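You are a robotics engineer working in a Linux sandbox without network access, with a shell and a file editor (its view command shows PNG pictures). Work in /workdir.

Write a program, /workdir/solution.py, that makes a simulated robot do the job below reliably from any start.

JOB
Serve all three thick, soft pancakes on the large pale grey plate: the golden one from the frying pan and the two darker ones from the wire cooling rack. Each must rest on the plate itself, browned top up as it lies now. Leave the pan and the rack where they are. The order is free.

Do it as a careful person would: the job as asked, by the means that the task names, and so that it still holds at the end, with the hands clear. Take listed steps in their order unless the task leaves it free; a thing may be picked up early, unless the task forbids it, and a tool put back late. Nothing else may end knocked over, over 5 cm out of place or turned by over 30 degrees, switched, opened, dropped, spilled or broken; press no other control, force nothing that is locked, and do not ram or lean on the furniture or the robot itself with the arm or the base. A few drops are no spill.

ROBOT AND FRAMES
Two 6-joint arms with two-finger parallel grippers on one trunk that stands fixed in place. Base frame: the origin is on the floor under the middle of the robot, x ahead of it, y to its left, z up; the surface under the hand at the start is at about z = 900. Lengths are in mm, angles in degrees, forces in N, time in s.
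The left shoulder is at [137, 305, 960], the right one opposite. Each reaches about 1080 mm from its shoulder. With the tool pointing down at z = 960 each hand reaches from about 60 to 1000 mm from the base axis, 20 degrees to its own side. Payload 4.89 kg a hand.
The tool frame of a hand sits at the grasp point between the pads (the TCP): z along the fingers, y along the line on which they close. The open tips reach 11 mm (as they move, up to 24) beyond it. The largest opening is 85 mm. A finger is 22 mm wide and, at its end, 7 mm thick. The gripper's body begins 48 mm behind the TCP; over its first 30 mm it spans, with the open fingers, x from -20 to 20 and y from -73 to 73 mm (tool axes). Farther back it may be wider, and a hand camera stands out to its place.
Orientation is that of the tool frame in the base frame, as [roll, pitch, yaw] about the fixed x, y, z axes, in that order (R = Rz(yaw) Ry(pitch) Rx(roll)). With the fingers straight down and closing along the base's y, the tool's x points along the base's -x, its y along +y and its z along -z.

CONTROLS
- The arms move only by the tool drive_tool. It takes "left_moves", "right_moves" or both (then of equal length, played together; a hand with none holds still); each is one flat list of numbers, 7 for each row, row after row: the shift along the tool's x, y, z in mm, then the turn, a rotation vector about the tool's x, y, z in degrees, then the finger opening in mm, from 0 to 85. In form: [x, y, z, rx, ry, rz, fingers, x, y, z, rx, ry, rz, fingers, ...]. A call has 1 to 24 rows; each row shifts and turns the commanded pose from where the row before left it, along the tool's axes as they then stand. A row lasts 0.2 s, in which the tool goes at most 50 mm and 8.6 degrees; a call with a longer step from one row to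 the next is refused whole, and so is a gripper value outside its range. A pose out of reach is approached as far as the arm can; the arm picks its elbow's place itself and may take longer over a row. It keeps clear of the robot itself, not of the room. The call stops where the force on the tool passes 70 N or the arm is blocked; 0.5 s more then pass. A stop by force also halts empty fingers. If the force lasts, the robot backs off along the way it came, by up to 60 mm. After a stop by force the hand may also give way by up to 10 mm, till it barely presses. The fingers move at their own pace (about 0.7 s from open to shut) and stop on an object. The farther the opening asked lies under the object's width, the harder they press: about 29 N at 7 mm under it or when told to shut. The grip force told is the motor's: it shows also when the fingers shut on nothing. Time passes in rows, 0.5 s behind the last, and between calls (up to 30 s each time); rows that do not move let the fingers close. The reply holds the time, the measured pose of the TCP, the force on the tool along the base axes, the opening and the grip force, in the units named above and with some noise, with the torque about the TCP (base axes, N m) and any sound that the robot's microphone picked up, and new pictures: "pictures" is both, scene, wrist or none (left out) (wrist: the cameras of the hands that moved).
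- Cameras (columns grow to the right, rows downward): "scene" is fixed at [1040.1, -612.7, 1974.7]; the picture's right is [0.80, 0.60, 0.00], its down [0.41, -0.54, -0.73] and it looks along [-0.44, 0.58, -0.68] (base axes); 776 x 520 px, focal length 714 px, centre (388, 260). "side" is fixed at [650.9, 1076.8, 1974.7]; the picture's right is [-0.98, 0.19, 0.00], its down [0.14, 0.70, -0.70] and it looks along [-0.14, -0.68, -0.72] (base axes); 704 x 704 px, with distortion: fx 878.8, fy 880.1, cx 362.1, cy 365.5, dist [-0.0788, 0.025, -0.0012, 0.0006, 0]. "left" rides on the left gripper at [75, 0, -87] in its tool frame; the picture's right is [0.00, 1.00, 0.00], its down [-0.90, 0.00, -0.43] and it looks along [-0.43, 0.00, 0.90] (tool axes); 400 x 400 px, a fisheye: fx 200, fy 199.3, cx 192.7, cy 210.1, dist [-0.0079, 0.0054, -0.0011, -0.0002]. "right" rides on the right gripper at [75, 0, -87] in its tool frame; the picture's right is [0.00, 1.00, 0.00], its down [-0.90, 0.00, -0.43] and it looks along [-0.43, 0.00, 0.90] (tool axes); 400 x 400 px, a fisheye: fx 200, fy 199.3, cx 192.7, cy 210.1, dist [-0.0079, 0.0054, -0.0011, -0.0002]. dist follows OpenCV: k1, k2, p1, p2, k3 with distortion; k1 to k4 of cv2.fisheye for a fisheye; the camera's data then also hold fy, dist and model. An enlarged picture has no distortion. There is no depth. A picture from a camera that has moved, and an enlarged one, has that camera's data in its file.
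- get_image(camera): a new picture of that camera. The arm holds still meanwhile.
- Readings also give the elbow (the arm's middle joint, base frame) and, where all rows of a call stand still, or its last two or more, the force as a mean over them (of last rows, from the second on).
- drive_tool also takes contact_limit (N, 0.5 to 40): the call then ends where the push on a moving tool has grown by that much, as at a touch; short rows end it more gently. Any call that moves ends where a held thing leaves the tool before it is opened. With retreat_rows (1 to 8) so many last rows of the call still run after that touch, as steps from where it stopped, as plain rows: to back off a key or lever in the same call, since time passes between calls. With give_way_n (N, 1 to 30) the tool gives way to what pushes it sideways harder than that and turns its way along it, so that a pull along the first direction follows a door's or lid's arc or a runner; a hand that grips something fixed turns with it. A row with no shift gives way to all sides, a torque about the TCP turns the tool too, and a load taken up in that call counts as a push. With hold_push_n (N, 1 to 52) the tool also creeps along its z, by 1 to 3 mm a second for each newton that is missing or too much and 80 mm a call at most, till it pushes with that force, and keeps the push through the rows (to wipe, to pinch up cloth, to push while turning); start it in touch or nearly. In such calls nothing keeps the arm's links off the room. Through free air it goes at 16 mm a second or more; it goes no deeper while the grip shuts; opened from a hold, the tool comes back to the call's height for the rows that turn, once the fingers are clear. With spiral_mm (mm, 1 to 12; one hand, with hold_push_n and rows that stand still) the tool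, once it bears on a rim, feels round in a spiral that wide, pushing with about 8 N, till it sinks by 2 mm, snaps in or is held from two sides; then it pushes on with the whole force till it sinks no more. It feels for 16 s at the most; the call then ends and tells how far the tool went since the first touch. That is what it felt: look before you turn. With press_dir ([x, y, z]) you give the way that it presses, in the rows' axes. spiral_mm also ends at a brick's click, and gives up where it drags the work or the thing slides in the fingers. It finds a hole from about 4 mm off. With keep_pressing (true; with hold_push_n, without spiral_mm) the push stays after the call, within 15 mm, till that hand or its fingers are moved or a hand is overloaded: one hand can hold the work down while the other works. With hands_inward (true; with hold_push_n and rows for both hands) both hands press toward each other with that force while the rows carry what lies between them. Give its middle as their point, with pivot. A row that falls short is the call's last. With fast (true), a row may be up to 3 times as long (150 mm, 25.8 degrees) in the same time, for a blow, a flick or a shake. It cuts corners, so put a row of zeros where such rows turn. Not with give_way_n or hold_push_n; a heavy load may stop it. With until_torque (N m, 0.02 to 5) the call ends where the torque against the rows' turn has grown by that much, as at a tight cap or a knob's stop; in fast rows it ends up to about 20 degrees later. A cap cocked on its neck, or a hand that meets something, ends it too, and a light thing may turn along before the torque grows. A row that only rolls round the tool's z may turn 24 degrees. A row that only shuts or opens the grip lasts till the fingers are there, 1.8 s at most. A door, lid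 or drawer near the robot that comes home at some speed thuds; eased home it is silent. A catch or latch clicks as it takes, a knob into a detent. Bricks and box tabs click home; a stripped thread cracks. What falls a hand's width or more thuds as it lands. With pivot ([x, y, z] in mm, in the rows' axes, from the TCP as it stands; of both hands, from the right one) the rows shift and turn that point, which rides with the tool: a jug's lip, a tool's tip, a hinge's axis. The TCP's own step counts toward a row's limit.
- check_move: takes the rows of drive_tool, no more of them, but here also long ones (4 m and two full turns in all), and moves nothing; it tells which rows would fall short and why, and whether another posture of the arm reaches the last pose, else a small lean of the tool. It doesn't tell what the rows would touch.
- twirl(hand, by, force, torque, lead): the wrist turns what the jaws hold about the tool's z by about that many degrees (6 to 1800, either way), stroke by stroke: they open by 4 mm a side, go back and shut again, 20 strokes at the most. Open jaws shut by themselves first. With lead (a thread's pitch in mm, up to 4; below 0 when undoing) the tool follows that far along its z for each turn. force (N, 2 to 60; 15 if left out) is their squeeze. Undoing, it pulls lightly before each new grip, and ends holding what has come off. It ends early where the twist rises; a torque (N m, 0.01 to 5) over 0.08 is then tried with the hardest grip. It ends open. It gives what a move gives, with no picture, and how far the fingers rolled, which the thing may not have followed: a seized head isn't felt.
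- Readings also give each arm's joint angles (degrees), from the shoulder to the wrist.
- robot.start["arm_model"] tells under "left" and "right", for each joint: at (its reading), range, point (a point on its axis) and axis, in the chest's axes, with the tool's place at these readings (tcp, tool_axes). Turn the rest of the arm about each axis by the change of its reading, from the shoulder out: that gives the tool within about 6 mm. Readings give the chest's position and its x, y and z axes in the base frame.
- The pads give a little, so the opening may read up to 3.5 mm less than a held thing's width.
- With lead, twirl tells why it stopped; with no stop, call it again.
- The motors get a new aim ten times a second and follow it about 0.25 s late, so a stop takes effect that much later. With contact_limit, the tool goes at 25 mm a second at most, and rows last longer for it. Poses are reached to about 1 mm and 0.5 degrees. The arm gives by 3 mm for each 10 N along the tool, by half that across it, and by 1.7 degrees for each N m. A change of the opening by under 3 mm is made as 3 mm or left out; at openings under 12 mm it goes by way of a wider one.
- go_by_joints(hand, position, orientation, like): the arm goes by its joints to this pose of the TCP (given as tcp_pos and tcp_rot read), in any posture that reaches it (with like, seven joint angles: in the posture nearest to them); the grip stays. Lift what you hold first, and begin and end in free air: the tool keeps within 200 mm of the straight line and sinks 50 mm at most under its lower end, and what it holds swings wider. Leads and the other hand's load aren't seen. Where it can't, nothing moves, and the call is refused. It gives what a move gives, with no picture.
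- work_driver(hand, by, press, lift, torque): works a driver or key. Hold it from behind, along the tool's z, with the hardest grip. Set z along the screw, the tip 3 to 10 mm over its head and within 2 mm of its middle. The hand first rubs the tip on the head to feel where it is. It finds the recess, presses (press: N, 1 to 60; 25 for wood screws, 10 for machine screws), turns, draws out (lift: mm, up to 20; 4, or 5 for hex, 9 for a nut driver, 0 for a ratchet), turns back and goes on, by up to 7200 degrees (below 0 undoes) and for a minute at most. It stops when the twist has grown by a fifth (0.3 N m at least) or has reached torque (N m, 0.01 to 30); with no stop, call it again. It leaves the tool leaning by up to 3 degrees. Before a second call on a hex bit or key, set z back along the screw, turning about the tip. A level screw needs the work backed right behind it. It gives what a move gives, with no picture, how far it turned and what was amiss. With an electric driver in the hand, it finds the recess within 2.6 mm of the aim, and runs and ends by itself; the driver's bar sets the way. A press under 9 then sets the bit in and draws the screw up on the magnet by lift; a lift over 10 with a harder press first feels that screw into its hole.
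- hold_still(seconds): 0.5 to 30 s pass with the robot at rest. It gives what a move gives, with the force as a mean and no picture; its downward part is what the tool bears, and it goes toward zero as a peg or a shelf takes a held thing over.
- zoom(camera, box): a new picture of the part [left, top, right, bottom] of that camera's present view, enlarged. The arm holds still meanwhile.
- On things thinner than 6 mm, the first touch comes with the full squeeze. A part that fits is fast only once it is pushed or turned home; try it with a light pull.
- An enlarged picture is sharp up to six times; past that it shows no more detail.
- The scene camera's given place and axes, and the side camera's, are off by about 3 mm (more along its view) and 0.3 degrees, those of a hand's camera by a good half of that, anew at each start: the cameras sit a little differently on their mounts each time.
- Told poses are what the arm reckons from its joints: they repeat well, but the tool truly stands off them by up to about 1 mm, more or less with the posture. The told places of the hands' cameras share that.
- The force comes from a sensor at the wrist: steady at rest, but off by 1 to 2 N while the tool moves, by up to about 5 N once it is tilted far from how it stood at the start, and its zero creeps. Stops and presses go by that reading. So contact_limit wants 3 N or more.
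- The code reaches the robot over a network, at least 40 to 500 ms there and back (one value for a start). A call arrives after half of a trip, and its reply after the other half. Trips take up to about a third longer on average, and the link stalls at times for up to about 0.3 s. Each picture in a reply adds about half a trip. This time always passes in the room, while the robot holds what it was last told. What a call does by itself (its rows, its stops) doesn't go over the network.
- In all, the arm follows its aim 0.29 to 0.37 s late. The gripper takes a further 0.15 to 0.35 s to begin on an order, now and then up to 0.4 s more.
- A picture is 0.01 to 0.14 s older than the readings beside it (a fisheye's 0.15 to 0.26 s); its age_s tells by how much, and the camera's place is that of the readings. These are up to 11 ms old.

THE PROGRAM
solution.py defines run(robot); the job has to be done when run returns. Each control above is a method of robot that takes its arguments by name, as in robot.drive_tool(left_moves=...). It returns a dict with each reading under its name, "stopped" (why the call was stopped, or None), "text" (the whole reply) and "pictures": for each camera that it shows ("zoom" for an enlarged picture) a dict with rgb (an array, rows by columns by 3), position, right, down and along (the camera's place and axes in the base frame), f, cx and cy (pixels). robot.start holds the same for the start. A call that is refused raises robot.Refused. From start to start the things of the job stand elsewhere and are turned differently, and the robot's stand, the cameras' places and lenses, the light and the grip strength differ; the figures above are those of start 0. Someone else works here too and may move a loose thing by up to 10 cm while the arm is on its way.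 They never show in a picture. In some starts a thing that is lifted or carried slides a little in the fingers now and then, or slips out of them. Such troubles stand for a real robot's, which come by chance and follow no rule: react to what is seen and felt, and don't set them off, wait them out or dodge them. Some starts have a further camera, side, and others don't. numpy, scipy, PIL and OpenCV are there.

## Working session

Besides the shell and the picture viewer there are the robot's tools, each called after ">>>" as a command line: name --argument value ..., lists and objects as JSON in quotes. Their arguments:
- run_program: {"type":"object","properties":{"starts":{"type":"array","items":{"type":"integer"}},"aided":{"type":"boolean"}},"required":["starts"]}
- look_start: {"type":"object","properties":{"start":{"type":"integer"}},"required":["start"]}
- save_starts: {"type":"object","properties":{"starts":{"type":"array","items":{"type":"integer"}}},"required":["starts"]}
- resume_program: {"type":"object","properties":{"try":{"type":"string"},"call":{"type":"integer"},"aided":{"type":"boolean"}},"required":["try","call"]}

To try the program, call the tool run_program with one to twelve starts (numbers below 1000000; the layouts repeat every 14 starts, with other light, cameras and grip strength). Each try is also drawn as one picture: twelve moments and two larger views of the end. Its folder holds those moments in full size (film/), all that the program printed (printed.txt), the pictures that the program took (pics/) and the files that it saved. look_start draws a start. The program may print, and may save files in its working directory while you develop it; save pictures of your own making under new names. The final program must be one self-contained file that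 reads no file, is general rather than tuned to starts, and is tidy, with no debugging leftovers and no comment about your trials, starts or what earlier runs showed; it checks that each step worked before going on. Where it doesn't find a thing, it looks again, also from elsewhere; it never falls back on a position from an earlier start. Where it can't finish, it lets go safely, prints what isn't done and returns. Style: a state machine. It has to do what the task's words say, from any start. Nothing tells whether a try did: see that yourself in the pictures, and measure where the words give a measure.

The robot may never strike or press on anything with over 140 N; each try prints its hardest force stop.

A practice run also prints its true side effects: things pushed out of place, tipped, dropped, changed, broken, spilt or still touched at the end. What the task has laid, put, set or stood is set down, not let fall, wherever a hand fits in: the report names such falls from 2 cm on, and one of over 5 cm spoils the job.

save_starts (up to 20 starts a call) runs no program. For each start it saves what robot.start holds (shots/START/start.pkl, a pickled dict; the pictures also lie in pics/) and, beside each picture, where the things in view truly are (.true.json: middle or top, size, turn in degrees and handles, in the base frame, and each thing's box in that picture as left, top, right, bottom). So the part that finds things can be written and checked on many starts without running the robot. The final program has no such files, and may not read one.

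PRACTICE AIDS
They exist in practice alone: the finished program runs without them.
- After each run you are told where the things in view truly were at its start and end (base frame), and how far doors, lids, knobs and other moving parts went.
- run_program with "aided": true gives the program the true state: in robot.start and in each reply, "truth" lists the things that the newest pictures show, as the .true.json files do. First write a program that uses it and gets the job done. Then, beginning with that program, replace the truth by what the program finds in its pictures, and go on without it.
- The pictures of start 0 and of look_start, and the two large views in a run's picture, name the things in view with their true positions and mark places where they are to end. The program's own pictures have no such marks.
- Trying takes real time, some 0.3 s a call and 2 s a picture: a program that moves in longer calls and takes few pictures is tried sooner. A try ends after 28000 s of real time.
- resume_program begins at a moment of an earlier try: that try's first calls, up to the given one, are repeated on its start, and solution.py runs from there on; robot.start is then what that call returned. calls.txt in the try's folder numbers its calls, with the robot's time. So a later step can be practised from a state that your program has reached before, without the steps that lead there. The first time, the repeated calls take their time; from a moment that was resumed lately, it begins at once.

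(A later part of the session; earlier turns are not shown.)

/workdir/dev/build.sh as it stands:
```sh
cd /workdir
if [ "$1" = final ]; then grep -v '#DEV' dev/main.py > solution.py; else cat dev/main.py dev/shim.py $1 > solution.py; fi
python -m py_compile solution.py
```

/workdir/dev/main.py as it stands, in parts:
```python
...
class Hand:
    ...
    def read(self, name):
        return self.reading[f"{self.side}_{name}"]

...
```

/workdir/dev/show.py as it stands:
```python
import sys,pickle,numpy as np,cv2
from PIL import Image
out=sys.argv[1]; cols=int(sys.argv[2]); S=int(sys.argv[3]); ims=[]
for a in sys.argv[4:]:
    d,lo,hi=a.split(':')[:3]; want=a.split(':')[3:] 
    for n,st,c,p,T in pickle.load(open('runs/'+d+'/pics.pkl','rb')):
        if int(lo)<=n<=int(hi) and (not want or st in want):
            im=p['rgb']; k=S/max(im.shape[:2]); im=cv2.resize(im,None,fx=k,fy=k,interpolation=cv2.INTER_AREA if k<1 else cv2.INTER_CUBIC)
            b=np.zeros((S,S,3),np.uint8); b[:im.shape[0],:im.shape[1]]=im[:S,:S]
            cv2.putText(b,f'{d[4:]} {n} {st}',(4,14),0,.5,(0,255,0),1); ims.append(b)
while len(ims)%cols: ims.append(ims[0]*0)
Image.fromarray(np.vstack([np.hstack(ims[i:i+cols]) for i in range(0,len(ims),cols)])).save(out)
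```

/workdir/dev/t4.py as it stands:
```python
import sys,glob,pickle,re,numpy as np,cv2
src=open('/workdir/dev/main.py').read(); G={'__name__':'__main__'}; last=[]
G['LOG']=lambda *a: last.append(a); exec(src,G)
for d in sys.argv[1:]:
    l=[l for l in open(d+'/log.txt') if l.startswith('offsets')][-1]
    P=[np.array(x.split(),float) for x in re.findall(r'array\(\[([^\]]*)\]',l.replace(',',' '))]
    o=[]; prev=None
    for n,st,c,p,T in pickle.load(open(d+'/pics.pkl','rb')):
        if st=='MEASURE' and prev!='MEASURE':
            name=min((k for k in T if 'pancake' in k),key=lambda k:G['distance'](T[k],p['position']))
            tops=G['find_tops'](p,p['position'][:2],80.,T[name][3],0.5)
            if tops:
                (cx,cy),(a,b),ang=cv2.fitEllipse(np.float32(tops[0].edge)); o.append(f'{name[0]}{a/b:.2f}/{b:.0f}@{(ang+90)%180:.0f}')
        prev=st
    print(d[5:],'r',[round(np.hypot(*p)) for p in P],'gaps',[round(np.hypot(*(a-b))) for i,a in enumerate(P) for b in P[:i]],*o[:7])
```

>>> run_program --starts '[9,10,11,12,13,14]' --aided true

```text
start 9: the program ran to its end; ended at 276 s after 187 calls; force stops 0; side effects: none; picture: runs/015_start9/film.png
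truly, at the start (base frame, mm): large dark pancake middle [531.0, 41.0, 931.0]; serving plate middle [544.0, 462.0, 912.0], turned -142.0 degrees; golden pancake middle [899.0, 459.0, 960.0]; small dark pancake middle [530.0, -81.0, 929.0]; cooling rack middle [530.0, -20.0, 908.0], turned 0.0 degrees; oven temperature dial middle [387.0, 415.0, 806.0], turned to 0.0 degrees (shut 0.0, open 260.0); butter pat middle [733.0, -231.0, 932.0]; butter dish middle [735.0, -245.0, 928.0], turned -90.0 degrees; top kitchen unit drawer middle [647.0, 8.0, 778.0], slid to 0.0 (shut 0.0, open 475.0); bamboo board middle [812.0, -60.0, 909.0], turned -90.0 degrees; butter pat middle [738.0, -260.0, 932.0]; fork middle [800.0, -102.0, 929.0], turned -2.0 degrees; front right knob middle [727.0, 465.0, 916.0], turned to 0.0 degrees (shut 0.0, open 160.0); back right knob middle [727.0, 545.0, 916.0], turned to 0.0 degrees (shut 0.0, open 160.0)
truly, at the end (base frame, mm): large dark pancake middle [519.0, 514.0, 924.0]; serving plate middle [544.0, 462.0, 912.0], turned -142.0 degrees; golden pancake middle [713.0, 439.0, 935.0]; small dark pancake middle [511.0, 415.0, 921.0]; front right knob middle [727.0, 465.0, 916.0], turned to -0.0 degrees (shut 0.0, open 160.0); back right knob middle [727.0, 545.0, 916.0], turned to 0.0 degrees (shut 0.0, open 160.0); oven temperature dial middle [387.0, 415.0, 806.0], turned to 0.0 degrees (shut 0.0, open 260.0); back left knob middle [727.0, 625.0, 916.0], turned to 0.0 degrees (shut 0.0, open 160.0); front left knob middle [727.0, 705.0, 916.0], turned to 0.0 degrees (shut 0.0, open 160.0); frying pan middle [992.0, 443.0, 977.0], turned -4.0 degrees
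truly, parts that move: oven temperature dial turns from 0 (shut) to 260 (open) degrees: 0 at the start, 0 to 0 on the way, 0 at the end; top kitchen unit drawer slides from 0 (shut) to 475 (open) mm: 0 at the start, 0 to 0 on the way, 0 at the end; front right knob turns from 0 (shut) to 160 (open) degrees: 0 at the start, 0 to 0 on the way, -0 at the end; back right knob turns from 0 (shut) to 160 (open) degrees: 0 at the start, 0 to 0 on the way, 0 at the end; back left knob turns from 0 (shut) to 160 (open) degrees: 0 at the start, 0 to 0 on the way, 0 at the end; front left knob turns from 0 (shut) to 160 (open) degrees: 0 at the start, 0 to 0 on the way, 0 at the end; oven mode dial turns from 0 (shut) to 270 (open) degrees: 0 at the start, 0 to 0 on the way, 0 at the end; oven door turns from 0 (shut) to 88 (open) degrees: -0 at the start, -0 to -0 on the way, -0 at the end
The pancake has left the fingers; looking for it.
Not done: 1 of 3 pancakes not seen lying on the plate.

start 10: the program ran to its end; ended at 198 s after 107 calls; force stops 0; side effects: none; picture: runs/015_start10/film.png
truly, at the start (base frame, mm): large dark pancake middle [431.0, 41.0, 931.0]; serving plate middle [441.0, 390.0, 912.0], turned 24.0 degrees; golden pancake middle [799.0, 459.0, 960.0]; small dark pancake middle [430.0, -81.0, 929.0]; cooling rack middle [430.0, -20.0, 908.0], turned 0.0 degrees; front right knob middle [627.0, 465.0, 916.0], turned to 0.0 degrees (shut 0.0, open 160.0); back right knob middle [627.0, 545.0, 916.0], turned to 0.0 degrees (shut 0.0, open 160.0); back left knob middle [627.0, 625.0, 916.0], turned to 0.0 degrees (shut 0.0, open 160.0); front left knob middle [627.0, 705.0, 916.0], turned to 0.0 degrees (shut 0.0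, open 160.0)
truly, at the end (base frame, mm): large dark pancake middle [414.0, 438.0, 924.0]; serving plate middle [441.0, 390.0, 912.0], turned 24.0 degrees; golden pancake middle [498.0, 391.0, 925.0]; small dark pancake middle [412.0, 340.0, 921.0]; front right knob middle [627.0, 465.0, 916.0], turned to -0.0 degrees (shut 0.0, open 160.0); back right knob middle [627.0, 545.0, 916.0], turned to 0.0 degrees (shut 0.0, open 160.0); back left knob middle [627.0, 625.0, 916.0], turned to 0.0 degrees (shut 0.0, open 160.0); frying pan middle [892.0, 443.0, 977.0], turned -4.0 degrees; front left knob middle [627.0, 705.0, 916.0], turned to 0.0 degrees (shut 0.0, open 160.0); oven temperature dial middle [287.0, 415.0, 806.0], turned to 0.0 degrees (shut 0.0, open 260.0); right pan support middle [882.0, 447.0, 921.0], turned -90.0 degrees
truly, parts that move: front right knob turns from 0 (shut) to 160 (open) degrees: 0 at the start, 0 to 0 on the way, -0 at the end; back right knob turns from 0 (shut) to 160 (open) degrees: 0 at the start, 0 to 0 on the way, 0 at the end; back left knob turns from 0 (shut) to 160 (open) degrees: 0 at the start, 0 to 0 on the way, 0 at the end; front left knob turns from 0 (shut) to 160 (open) degrees: 0 at the start, 0 to 0 on the way, 0 at the end; oven temperature dial turns from 0 (shut) to 260 (open) degrees: 0 at the start, 0 to 0 on the way, 0 at the end; top kitchen unit drawer slides from 0 (shut) to 475 (open) mm: 0 at the start, 0 to 0 on the way, 0 at the end; oven mode dial turns from 0 (shut) to 270 (open) degrees: 0 at the start, 0 to 0 on the way, 0 at the end; oven door turns from 0 (shut) to 88 (open) degrees: -0 at the start, -0 to -0 on the way, -0 at the end
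CARRY was interrupted: injected slip
The pancake has left the fingers; looking for it.
All three pancakes lie side by side on the plate.

start 11: the program ran to its end; ended at 171 s after 113 calls; force stops 0; side effects: none; picture: runs/015_start11/film.png
truly, at the start (base frame, mm): large dark pancake middle [531.0, 41.0, 931.0]; serving plate middle [522.0, 365.0, 912.0], turned 63.0 degrees; golden pancake middle [899.0, 459.0, 960.0]; small dark pancake middle [530.0, -81.0, 929.0]; cooling rack middle [530.0, -20.0, 908.0], turned 0.0 degrees; oven temperature dial middle [387.0, 415.0, 806.0], turned to 0.0 degrees (shut 0.0, open 260.0)
truly, at the end (base frame, mm): large dark pancake middle [494.0, 415.0, 924.0]; serving plate middle [522.0, 365.0, 912.0], turned 63.0 degrees; golden pancake middle [577.0, 365.0, 924.0]; small dark pancake middle [490.0, 315.0, 922.0]; front right knob middle [727.0, 465.0, 916.0], turned to 0.0 degrees (shut 0.0, open 160.0); back right knob middle [727.0, 545.0, 916.0], turned to 0.0 degrees (shut 0.0, open 160.0); back left knob middle [727.0, 625.0, 916.0], turned to 0.0 degrees (shut 0.0, open 160.0); oven temperature dial middle [387.0, 415.0, 806.0], turned to 0.0 degrees (shut 0.0, open 260.0); frying pan middle [992.0, 443.0, 977.0], turned -4.0 degrees; front left knob middle [727.0, 705.0, 916.0], turned to 0.0 degrees (shut 0.0, open 160.0)
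truly, parts that move: oven temperature dial turns from 0 (shut) to 260 (open) degrees: 0 at the start, 0 to 0 on the way, 0 at the end; front right knob turns from 0 (shut) to 160 (open) degrees: 0 at the start, 0 to 0 on the way, 0 at the end; back right knob turns from 0 (shut) to 160 (open) degrees: 0 at the start, 0 to 0 on the way, 0 at the end; back left knob turns from 0 (shut) to 160 (open) degrees: 0 at the start, 0 to 0 on the way, 0 at the end; front left knob turns from 0 (shut) to 160 (open) degrees: 0 at the start, 0 to 0 on the way, 0 at the end; top kitchen unit drawer slides from 0 (shut) to 475 (open) mm: 0 at the start, 0 to 0 on the way, 0 at the end; second kitchen unit drawer slides from 0 (shut) to 475 (open) mm: 0 at the start, 0 to 0 on the way, 0 at the end; oven mode dial turns from 0 (shut) to 270 (open) degrees: 0 at the start, 0 to 0 on the way, 0 at the end
The pancake has left the fingers; looking for it.
All three pancakes lie side by side on the plate.

start 12: the program ran to its end; ended at 233 s after 142 calls; force stops 0; side effects: none; picture: runs/015_start12/film.png
truly, at the start (base frame, mm): large dark pancake middle [431.0, 41.0, 931.0]; serving plate middle [498.0, 366.0, 912.0], turned 82.0 degrees; golden pancake middle [799.0, 459.0, 960.0]; small dark pancake middle [430.0, -81.0, 929.0]; cooling rack middle [430.0, -20.0, 908.0], turned 0.0 degrees; front right knob middle [627.0, 465.0, 916.0], turned to 0.0 degrees (shut 0.0, open 160.0); butter pat middle [633.0, -231.0, 932.0]; back right knob middle [627.0, 545.0, 916.0], turned to 0.0 degrees (shut 0.0, open 160.0)
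truly, at the end (base frame, mm): large dark pancake middle [471.0, 415.0, 924.0]; serving plate middle [498.0, 366.0, 912.0], turned 82.0 degrees; golden pancake middle [552.0, 367.0, 924.0]; small dark pancake middle [470.0, 316.0, 921.0]; front right knob middle [627.0, 465.0, 916.0], turned to 0.0 degrees (shut 0.0, open 160.0); back right knob middle [627.0, 545.0, 916.0], turned to 0.0 degrees (shut 0.0, open 160.0); frying pan middle [892.0, 443.0, 977.0], turned -4.0 degrees; back left knob middle [627.0, 625.0, 916.0], turned to 0.0 degrees (shut 0.0, open 160.0); right pan support middle [882.0, 447.0, 921.0], turned -90.0 degrees; front left knob middle [627.0, 705.0, 916.0], turned to 0.0 degrees (shut 0.0, open 160.0); oven temperature dial middle [287.0, 415.0, 806.0], turned to 0.0 degrees (shut 0.0, open 260.0)
truly, parts that move: front right knob turns from 0 (shut) to 160 (open) degrees: 0 at the start, 0 to 0 on the way, 0 at the end; back right knob turns from 0 (shut) to 160 (open) degrees: 0 at the start, 0 to 0 on the way, 0 at the end; back left knob turns from 0 (shut) to 160 (open) degrees: 0 at the start, 0 to 0 on the way, 0 at the end; front left knob turns from 0 (shut) to 160 (open) degrees: 0 at the start, 0 to 0 on the way, 0 at the end; oven temperature dial turns from 0 (shut) to 260 (open) degrees: 0 at the start, 0 to 0 on the way, 0 at the end; top kitchen unit drawer slides from 0 (shut) to 475 (open) mm: 0 at the start, 0 to 0 on the way, 0 at the end; oven mode dial turns from 0 (shut) to 270 (open) degrees: 0 at the start, 0 to 0 on the way, 0 at the end
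The pancake has left the fingers; looking for it.
CARRY was interrupted: injected slip
The pancake has left the fingers; looking for it.
All three pancakes lie side by side on the plate.

start 13: the program ran to its end; ended at 197 s after 115 calls; force stops 0; side effects: none; picture: runs/015_start13/film.png
truly, at the start (base frame, mm): large dark pancake middle [431.0, 91.0, 931.0]; serving plate middle [444.0, 510.0, 912.0], turned 98.0 degrees; golden pancake middle [799.0, 509.0, 960.0]; small dark pancake middle [430.0, -31.0, 929.0]; cooling rack middle [430.0, 30.0, 908.0], turned 0.0 degrees; butter pat middle [633.0, -181.0, 932.0]; butter dish middle [635.0, -195.0, 928.0], turned -90.0 degrees; butter pat middle [638.0, -210.0, 932.0]; bamboo board middle [712.0, -10.0, 909.0], turned -90.0 degrees; fork middle [700.0, -52.0, 929.0], turned -2.0 degrees; front right knob middle [627.0, 515.0, 916.0], turned to 0.0 degrees (shut 0.0, open 160.0); spoon middle [700.0, -95.0, 927.0], turned 1.0 degrees; top kitchen unit drawer middle [547.0, 58.0, 778.0], slid to 0.0 (shut 0.0, open 475.0)
truly, at the end (base frame, mm): large dark pancake middle [416.0, 559.0, 924.0]; serving plate middle [444.0, 510.0, 912.0], turned 98.0 degrees; golden pancake middle [500.0, 503.0, 925.0]; small dark pancake middle [413.0, 460.0, 922.0]; front right knob middle [627.0, 515.0, 916.0], turned to 0.0 degrees (shut 0.0, open 160.0); back right knob middle [627.0, 595.0, 916.0], turned to 0.0 degrees (shut 0.0, open 160.0); back left knob middle [627.0, 675.0, 916.0], turned to 0.0 degrees (shut 0.0, open 160.0); front left knob middle [627.0, 755.0, 916.0], turned to 0.0 degrees (shut 0.0, open 160.0); frying pan middle [892.0, 493.0, 977.0], turned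 -4.0 degrees; oven temperature dial middle [287.0, 465.0, 806.0], turned to 0.0 degrees (shut 0.0, open 260.0); small burner cap middle [775.0, 768.0, 923.0], turned -90.0 degrees; right pan support middle [882.0, 497.0, 921.0], turned -90.0 degrees
truly, parts that move: front right knob turns from 0 (shut) to 160 (open) degrees: 0 at the start, 0 to 0 on the way, 0 at the end; top kitchen unit drawer slides from 0 (shut) to 475 (open) mm: 0 at the start, 0 to 0 on the way, 0 at the end; back right knob turns from 0 (shut) to 160 (open) degrees: 0 at the start, 0 to 0 on the way, 0 at the end; back left knob turns from 0 (shut) to 160 (open) degrees: 0 at the start, 0 to 0 on the way, 0 at the end; front left knob turns from 0 (shut) to 160 (open) degrees: 0 at the start, 0 to 0 on the way, 0 at the end; oven temperature dial turns from 0 (shut) to 260 (open) degrees: 0 at the start, 0 to 0 on the way, 0 at the end; oven mode dial turns from 0 (shut) to 270 (open) degrees: 0 at the start, 0 to 0 on the way, 0 at the end; second kitchen unit drawer slides from 0 (shut) to 475 (open) mm: 0 at the start, 0 to 0 on the way, 0 at the end
All three pancakes lie side by side on the plate.

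start 14: the program ran to its end; ended at 223 s after 130 calls; force stops 0; side effects: none; picture: runs/015_start14/film.png
truly, at the start (base frame, mm): large dark pancake middle [431.0, -9.0, 931.0]; serving plate middle [428.0, 381.0, 912.0], turned 102.0 degrees; golden pancake middle [799.0, 409.0, 960.0]; small dark pancake middle [430.0, -131.0, 929.0]; back left knob middle [627.0, 575.0, 916.0], turned to 0.0 degrees (shut 0.0, open 160.0); back right knob middle [627.0, 495.0, 916.0], turned to 0.0 degrees (shut 0.0, open 160.0); front left knob middle [627.0, 655.0, 916.0], turned to 0.0 degrees (shut 0.0, open 160.0); front right knob middle [627.0, 415.0, 916.0], turned to 0.0 degrees (shut 0.0, open 160.0); small burner cap middle [775.0, 668.0, 923.0], turned -90.0 degrees; cooling rack middle [430.0, -70.0, 908.0], turned 0.0 degrees; frying pan middle [892.0, 393.0, 977.0], turned -4.0 degrees
truly, at the end (base frame, mm): large dark pancake middle [401.0, 427.0, 923.0]; serving plate middle [428.0, 381.0, 912.0], turned 102.0 degrees; golden pancake middle [485.0, 384.0, 925.0]; small dark pancake middle [400.0, 331.0, 922.0]; front right knob middle [627.0, 415.0, 916.0], turned to 0.0 degrees (shut 0.0, open 160.0); back right knob middle [627.0, 495.0, 916.0], turned to 0.0 degrees (shut 0.0, open 160.0); back left knob middle [627.0, 575.0, 916.0], turned to 0.0 degrees (shut 0.0, open 160.0); front left knob middle [627.0, 655.0, 916.0], turned to 0.0 degrees (shut 0.0, open 160.0); frying pan middle [892.0, 393.0, 977.0], turned -4.0 degrees; oven temperature dial middle [287.0, 365.0, 806.0], turned to 0.0 degrees (shut 0.0, open 260.0); right pan support middle [882.0, 397.0, 921.0], turned -90.0 degrees
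truly, parts that move: back left knob turns from 0 (shut) to 160 (open) degrees: 0 at the start, 0 to 0 on the way, 0 at the end; back right knob turns from 0 (shut) to 160 (open) degrees: 0 at the start, 0 to 0 on the way, 0 at the end; front left knob turns from 0 (shut) to 160 (open) degrees: 0 at the start, 0 to 0 on the way, 0 at the end; front right knob turns from 0 (shut) to 160 (open) degrees: 0 at the start, 0 to 0 on the way, 0 at the end; oven temperature dial turns from 0 (shut) to 260 (open) degrees: 0 at the start, 0 to 0 on the way, 0 at the end; top kitchen unit drawer slides from 0 (shut) to 475 (open) mm: 0 at the start, 0 to 0 on the way, 0 at the end; second kitchen unit drawer slides from 0 (shut) to 475 (open) mm: 0 at the start, 0 to 0 on the way, 0 at the end; oven mode dial turns from 0 (shut) to 270 (open) degrees: 0 at the start, 0 to 0 on the way, 0 at the end
All three pancakes lie side by side on the plate.
```

```bash
cd /workdir && python dev/summ.py runs/015_*; python dev/t4.py runs/015_*
```

```text
015_start10 MPcAKmsgyaDPcAmsgyaDPcAmsgy<RECOVER>PcAmsgyaDPF | arcs 213/113.1 207/113.7 135/111.9 | gfmin 0.0 | dfloor 3.3 8.1 3.1 1.7 | pick 45.0/88.4 39.0/78.9 0.0/84.8 99.0/85.6 | l[1,1,-9] s[-1,0,-14] g[1,-1,-6] |
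015_start11 MPcAKmsgyaDPcAmsgyaDPcAmsgya<RECOVER>PcAmsgyaDPF | arcs 213/116.3 213/116.6 150/114.4 | gfmin 0.0 | dfloor -1.1 2.7 -0.2 -2.2 | pick 45.0/88.2 39.0/78.4 0.0/85.8 30.0/85.7 | l[2,0,-9] s[-1,-1,-13] g[82,52,-90] l[-85,53,-97] s[-89,-46,-54] g[1,-2,-9] |
015_start12 MPcAKmsgya<RECOVER>PcAmsgyaDPcAmsgy<RECOVER>PcAmsgyaDPcAmsgyaDPF | arcs 198/112.3 204/112.4 141/112.5 | gfmin 0.1 | dfloor 3.6 5.0 10.5 8.3 3.7 | pick 45.0/88.4 45.0/87.9 39.0/79.6 0.0/76.8 0.0/84.8 | l[0,1,-10] s[-1,1,-14] g[-2,2,-7] | s[498, 366] f[892, 443] c[430, -20] c[429, -22]
015_start13 MPcAKmsgyaDPcAmsgyaDPcAmsgyaDPcAmsAmsgyaDPF | arcs 231/112.3 228/113.0 174/112.4 153/112.4 | gfmin 0.8 | dfloor 4.4 9.5 4.8 -8.0 | pick 45.0/88.7 39.0/79.2 0.0/85.2 99.0/83.9 99.0/82.1 | l[1,0,-8] s[0,-2,-12] g[2,-2,-2] |
015_start14 MPcAKmsgyaDPcAmsgyaDPcAmsgyaDPcAmsgyaDPcAmsgyaDPF | arcs 207/112.3 204/112.2 225/112.5 225/113.0 165/112.4 | gfmin 0.5 | dfloor 2.5 9.2 9.5 -0.3 4.5 | pick 63.0/87.4 33.0/95.6 18.0/79.1 138.0/75.4 0.0/84.8 | l[0,-2,-20] s[1,1,-6] g[-1,2,-8] |
015_start9 MPcAKmsgyaDPcAmsgyaDPcAmsgya<RECOVER>PcAPc<SEARCH>PcAPc<SEARCH>PcAPc<SEARCH>PcAPc<SEARCH>PcAPc<SEARCH>PcAPc<SEARCH>F | arcs 207/113.0 201/114.6 | gfmin 0.0 | dfloor 2.0 4.9 3.8 | pick 51.0/88.7 42.0/78.7 0.0/85.8 | l[2,0,-9] s[-2,-2,-13] g[-21,-19,-116] l[-84,56,-52] |
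015_start10 r [53, 54, 55] gaps [93, 97, 90] l0.94/82@155 s0.94/73@132 g0.91/76@35 g0.91/77@162
015_start11 r [57, 56, 54] gaps [96, 96, 96] l0.94/83@154 s0.94/75@130 g0.90/79@35 g0.89/83@120
015_start12 r [53, 55, 50] gaps [93, 88, 92] l0.94/81@154 l0.93/82@146 s0.94/72@131 s0.92/73@90 g0.91/76@36
015_start13 r [54, 55, 55] gaps [93, 96, 95] l0.94/81@156 s0.94/73@129 g0.90/76@36 g0.88/66@89 g0.87/65@87
015_start14 r [54, 51, 53] gaps [92, 92, 89] l0.94/81@153 l0.97/71@67 s0.94/72@130 s0.90/63@161 g0.91/76@36
015_start9 r [58, 53] gaps [95] l0.95/82@152 s0.94/73@129 g0.91/77@36
```

```bash
cd /workdir && python dev/show.py /tmp/m.png 4 330 015_start9:84:100
```

```text
(no output)
```

View /tmp/m.png

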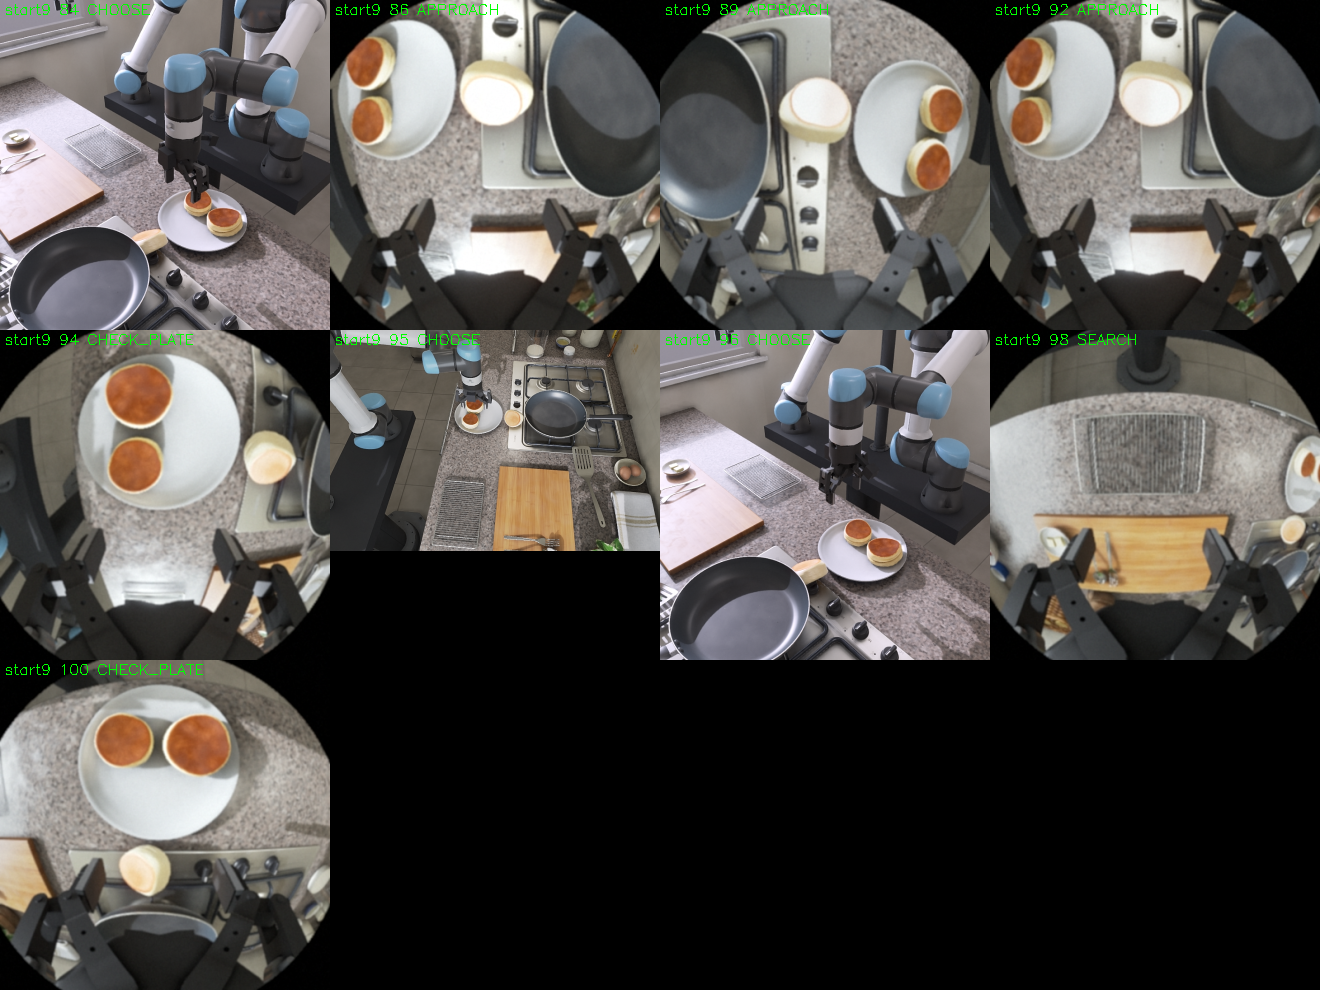

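```bash
cd /workdir && cat > dev/t5.py <<'E'
import sys,glob,pickle,re,numpy as np,cv2
src=open('/workdir/dev/main.py').read(); G={'__name__':'__main__'}; last=[]
G['LOG']=lambda *a: last.append(a); exec(src,G)
for d in sys.argv[1:]:
    o=[]
    for n,st,c,p,T in pickle.load(open(d+'/pics.pkl','rb')):
        g=T.get('golden pancake')
        if c not in('left','zoom') or st=='AIM' or g is None or G['distance'](g,p['position'])>100: continue
        px=G['project'](p,np.array([[g[0]+a,g[1]+b,g[3]] for a in range(-20,21,5) for b in range(-20,21,5)]))
        col=np.median(G['sample'](p['rgb'],px),0).astype(int)
        k=1.0
        while k<2:
            q={**p,'rgb':np.clip(p['rgb']*k,0,255).astype(np.uint8)}
            t=G['find_tops'](q,np.array(g[:2],float),80.,g[3],0.5 if c=='zoom' else 1.)
            if not t or G['distance'](t[0].xy,g)>12: break
            k+=.05
        o.append(f'{st[0]}{col[0]},{col[1]},{col[2]}x{k:.2f}')
    print(d[5:],*o[-5:])
E
python dev/t5.py runs/011_* runs/010_*
```

```text
011_start1 A224,180,112x1.35 A216,175,110x1.35 M220,173,107x1.40 M226,181,119x1.30 C212,173,113x1.25
011_start10 A225,175,108x1.35 A236,185,113x1.30 M232,176,105x1.40 M219,168,104x1.40 C233,186,117x1.30
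011_start11 A216,163,99x1.45 A241,182,111x1.30 M225,165,97x1.45 M209,158,100x1.50 C229,179,114x1.30
011_start12 A204,161,96x1.45 A198,155,93x1.55 M214,164,95x1.45 M196,151,95x1.55 C222,179,113x1.25
011_start13 A214,172,107x1.35 A190,152,95x1.55 M207,160,97x1.50 M220,173,112x1.35 C193,156,101x1.40
011_start14 A212,167,100x1.40 A235,184,112x1.25 M205,159,93x1.50 M198,155,100x1.50 C216,177,114x1.30
011_start2 A206,151,85x1.50 A239,177,100x1.35 M232,166,91x1.40 M215,156,87x1.50 C217,167,98x1.40
011_start5 A210,166,102x1.40 M214,166,98x1.45 M192,151,95x1.60 C211,177,118x1.30
011_start6 A242,179,106x1.30 A243,182,107x1.30 M219,157,89x1.50 M229,168,105x1.40 C234,179,109x1.30
011_start7 A217,169,105x1.40 M189,142,82x1.70 M204,157,99x1.55 C175,118,65x1.40
011_start8 A204,147,85x1.60 A217,157,91x1.55 M193,136,77x1.75 M206,148,91x1.60 C204,153,93x1.50
011_start9 A244,187,113x1.25 A228,177,106x1.35 M221,166,96x1.45 M209,159,99x1.50 C219,175,109x1.35
010_start3 A203,162,102x1.45 A209,167,107x1.40 M202,156,96x1.50 M225,179,119x1.30 C205,168,112x1.35
010_start4 A235,185,115x1.30 A204,160,100x1.50 M211,159,93x1.50 M212,164,103x1.45 C219,176,114x1.25
```

```bash
cd /workdir && sh dev/build.sh final && grep -n -i -E "LOG|DEV|truth|open\(|pickle" solution.py; wc -l solution.py; awk 'length>105' solution.py | wc -l; python -m pyflakes solution.py 2>&1 | head -5; sed -n '/^def closing_direction/,/^# ----.* hand/p' solution.py; sed -n '/    def measure/,/    def carry(/p' solution.py
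```

```text
189:    body = cv2.morphologyEx(body, cv2.MORPH_OPEN, disc)
818 solution.py
1
python3.13: No module named pyflakes
def closing_direction(outline, neighbours, plate, failed):
    """The narrowest way across a pancake with room and level ground for both fingers."""
    def cost(direction):
        width, middle = span(outline, direction)
        fingers = [middle + side * (OPEN / 2 + 10) * unit(direction) for side in (-1, 1)]
        crowding = sum(max(0.0, PANCAKE_RADIUS + 16 - distance(finger, neighbour))
                       for finger in fingers for neighbour in neighbours)
        at_rim = abs(distance(middle, plate) - PLATE_RADIUS) < 70
        across_rim = at_rim * abs(distance(fingers[0], plate) - distance(fingers[1], plate))
        repeats = sum(abs(wrap(2 * (direction - old))) < 50 for old in failed)
        return width + crowding + 0.3 * across_rim + 12 * repeats
    return min(np.arange(0.0, 180.0, 3.0), key=cost)


def well_placed(offsets):
    """Those offsets from the plate's middle, taken in order, that lie clear and leave room."""
    inside = [offset for offset in offsets if np.hypot(*offset) < RING_LIMITS[1]]
    gaps = [distance(a, b) for i, a in enumerate(inside) for b in inside[:i]]
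    if len(inside) == PANCAKES and min(gaps) > LEAST_SPACING:
        return inside
    placed = []
    for offset in inside:
        angles = [abs(wrap(bearing(offset) - bearing(other))) for other in placed]
        apart = all(distance(offset, other) > LEAST_SPACING for other in placed)
        if np.hypot(*offset) > RING_LIMITS[0] and apart and all(a < 145 for a in angles):
            placed.append(offset)
    return placed


def free_spot(served):
    """The offset from the plate's middle for the next pancake: a third of a turn from the others."""
    wish = FIRST_CHOICE_BEARINGS[min(len(served), PANCAKES - 1)]

    def cost(angle):
        spacing = sum((abs(wrap(angle - bearing(other))) - 120)**2 for other in served)
        return spacing + 0.1 * abs(wrap(angle - wish))
    way = unit(min(np.arange(-180.0, 180.0), key=cost))
    for ring in RING + np.arange(6.0):
        if all(distance(ring * way, other) > LEAST_SPACING + 10 for other in served):
            break
    return ring * way


# -------------------------------------------------------------------- hand
    def measure(self):
        """The outline from straight above; the height from a second look with the fingers in place."""
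        hand, pick = self.hand, self.pick
        picture, top = self.look_closely()
        if top is None or distance(top.xy, pick.xy) > 15:
            return State.APPROACH
        outline = find_outline(picture, top, pick.top_z)
        failed = [direction for place, direction in self.failed_grips if distance(place, pick.xy) < 30]
        pick.direction = closing_direction(outline, pick.neighbours, self.plate, failed)
        yaws = [pick.direction - 90, pick.direction + 90]
        for _ in range(2):
            yaw = hand.possible_yaw(pick.xy, yaws, bearing(free_spot(self.served)))
            hand.move(span(outline, pick.direction)[1], LOOK_Z - 15, yaw)
            _, again = self.look_closely()
            if again is not None:
                break
            yaws = [yaw + 180]
        else:
            return State.APPROACH
        top_z, gap = top_height(top, again)
        if gap > 4 or not COUNTER_Z + 20 < top_z < PAN_RIM_Z + 12:
            return State.APPROACH
        pick.top_z = top_z
        pick.width, pick.xy = span(find_outline(picture, top, top_z), pick.direction)
        return State.STRADDLE

    def straddle(self):
        """Lower the open fingers round the pancake until their tips feel what it lies on."""
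        hand, pick = self.hand, self.pick
        tip = hand.tip_length(OPEN)
        floor_z = pick.top_z - PANCAKE_HEIGHT
        hand.move(pick.xy, pick.top_z + tip + 16, step=20.0)
        tops = find_tops(hand.picture(), pick.xy, 80.0, pick.top_z, 0.5)
        still_there = bool(tops) and distance(tops[0].xy, pick.xy) < 12
        measured_twice = pick.doubted_at is not None and distance(pick.doubted_at, pick.xy) < 6
        if not (still_there or measured_twice):
            pick.doubted_at = pick.xy
            return State.APPROACH
        touched = hand.feel_down(pick.xy, floor_z + tip + 14, 4.0)
        for _ in range(3):
            before = hand.position[2]
            touched = hand.feel_down(pick.xy, floor_z + tip - 14, 2.0)
            if not touched or before - hand.position[2] < 2 or hand.position[2] - tip < floor_z + 2:
                break
        pick.floor_z = hand.position[2] - tip
        if not touched or pick.floor_z > floor_z + 17:
            return self.grip_failed("the fingers did not come down beside the pancake")
        return State.GRIP

    def grip(self):
        """Squeeze in steps with the tips kept just off the ground, then lift a little."""
        hand, pick = self.hand, self.pick
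        self.holding = True
        for opening in np.linspace(OPEN, SQUEEZE * np.clip(pick.width, 76, 90), 4)[1:]:
            hand.set_fingers(opening, pick.floor_z + 1 + hand.tip_length(opening) - hand.position[2])
            if hand.read("finger_force") > DENT_FORCE:
                break
        hand.move(z=hand.position[2] + 22, step=8.0)
        if not hand.feels_load():
            hand.feel_down(None, hand.position[2] - 12, 4.0)
            return self.grip_failed("the pancake did not come up")
        return State.CARRY

    def carry(self):
```

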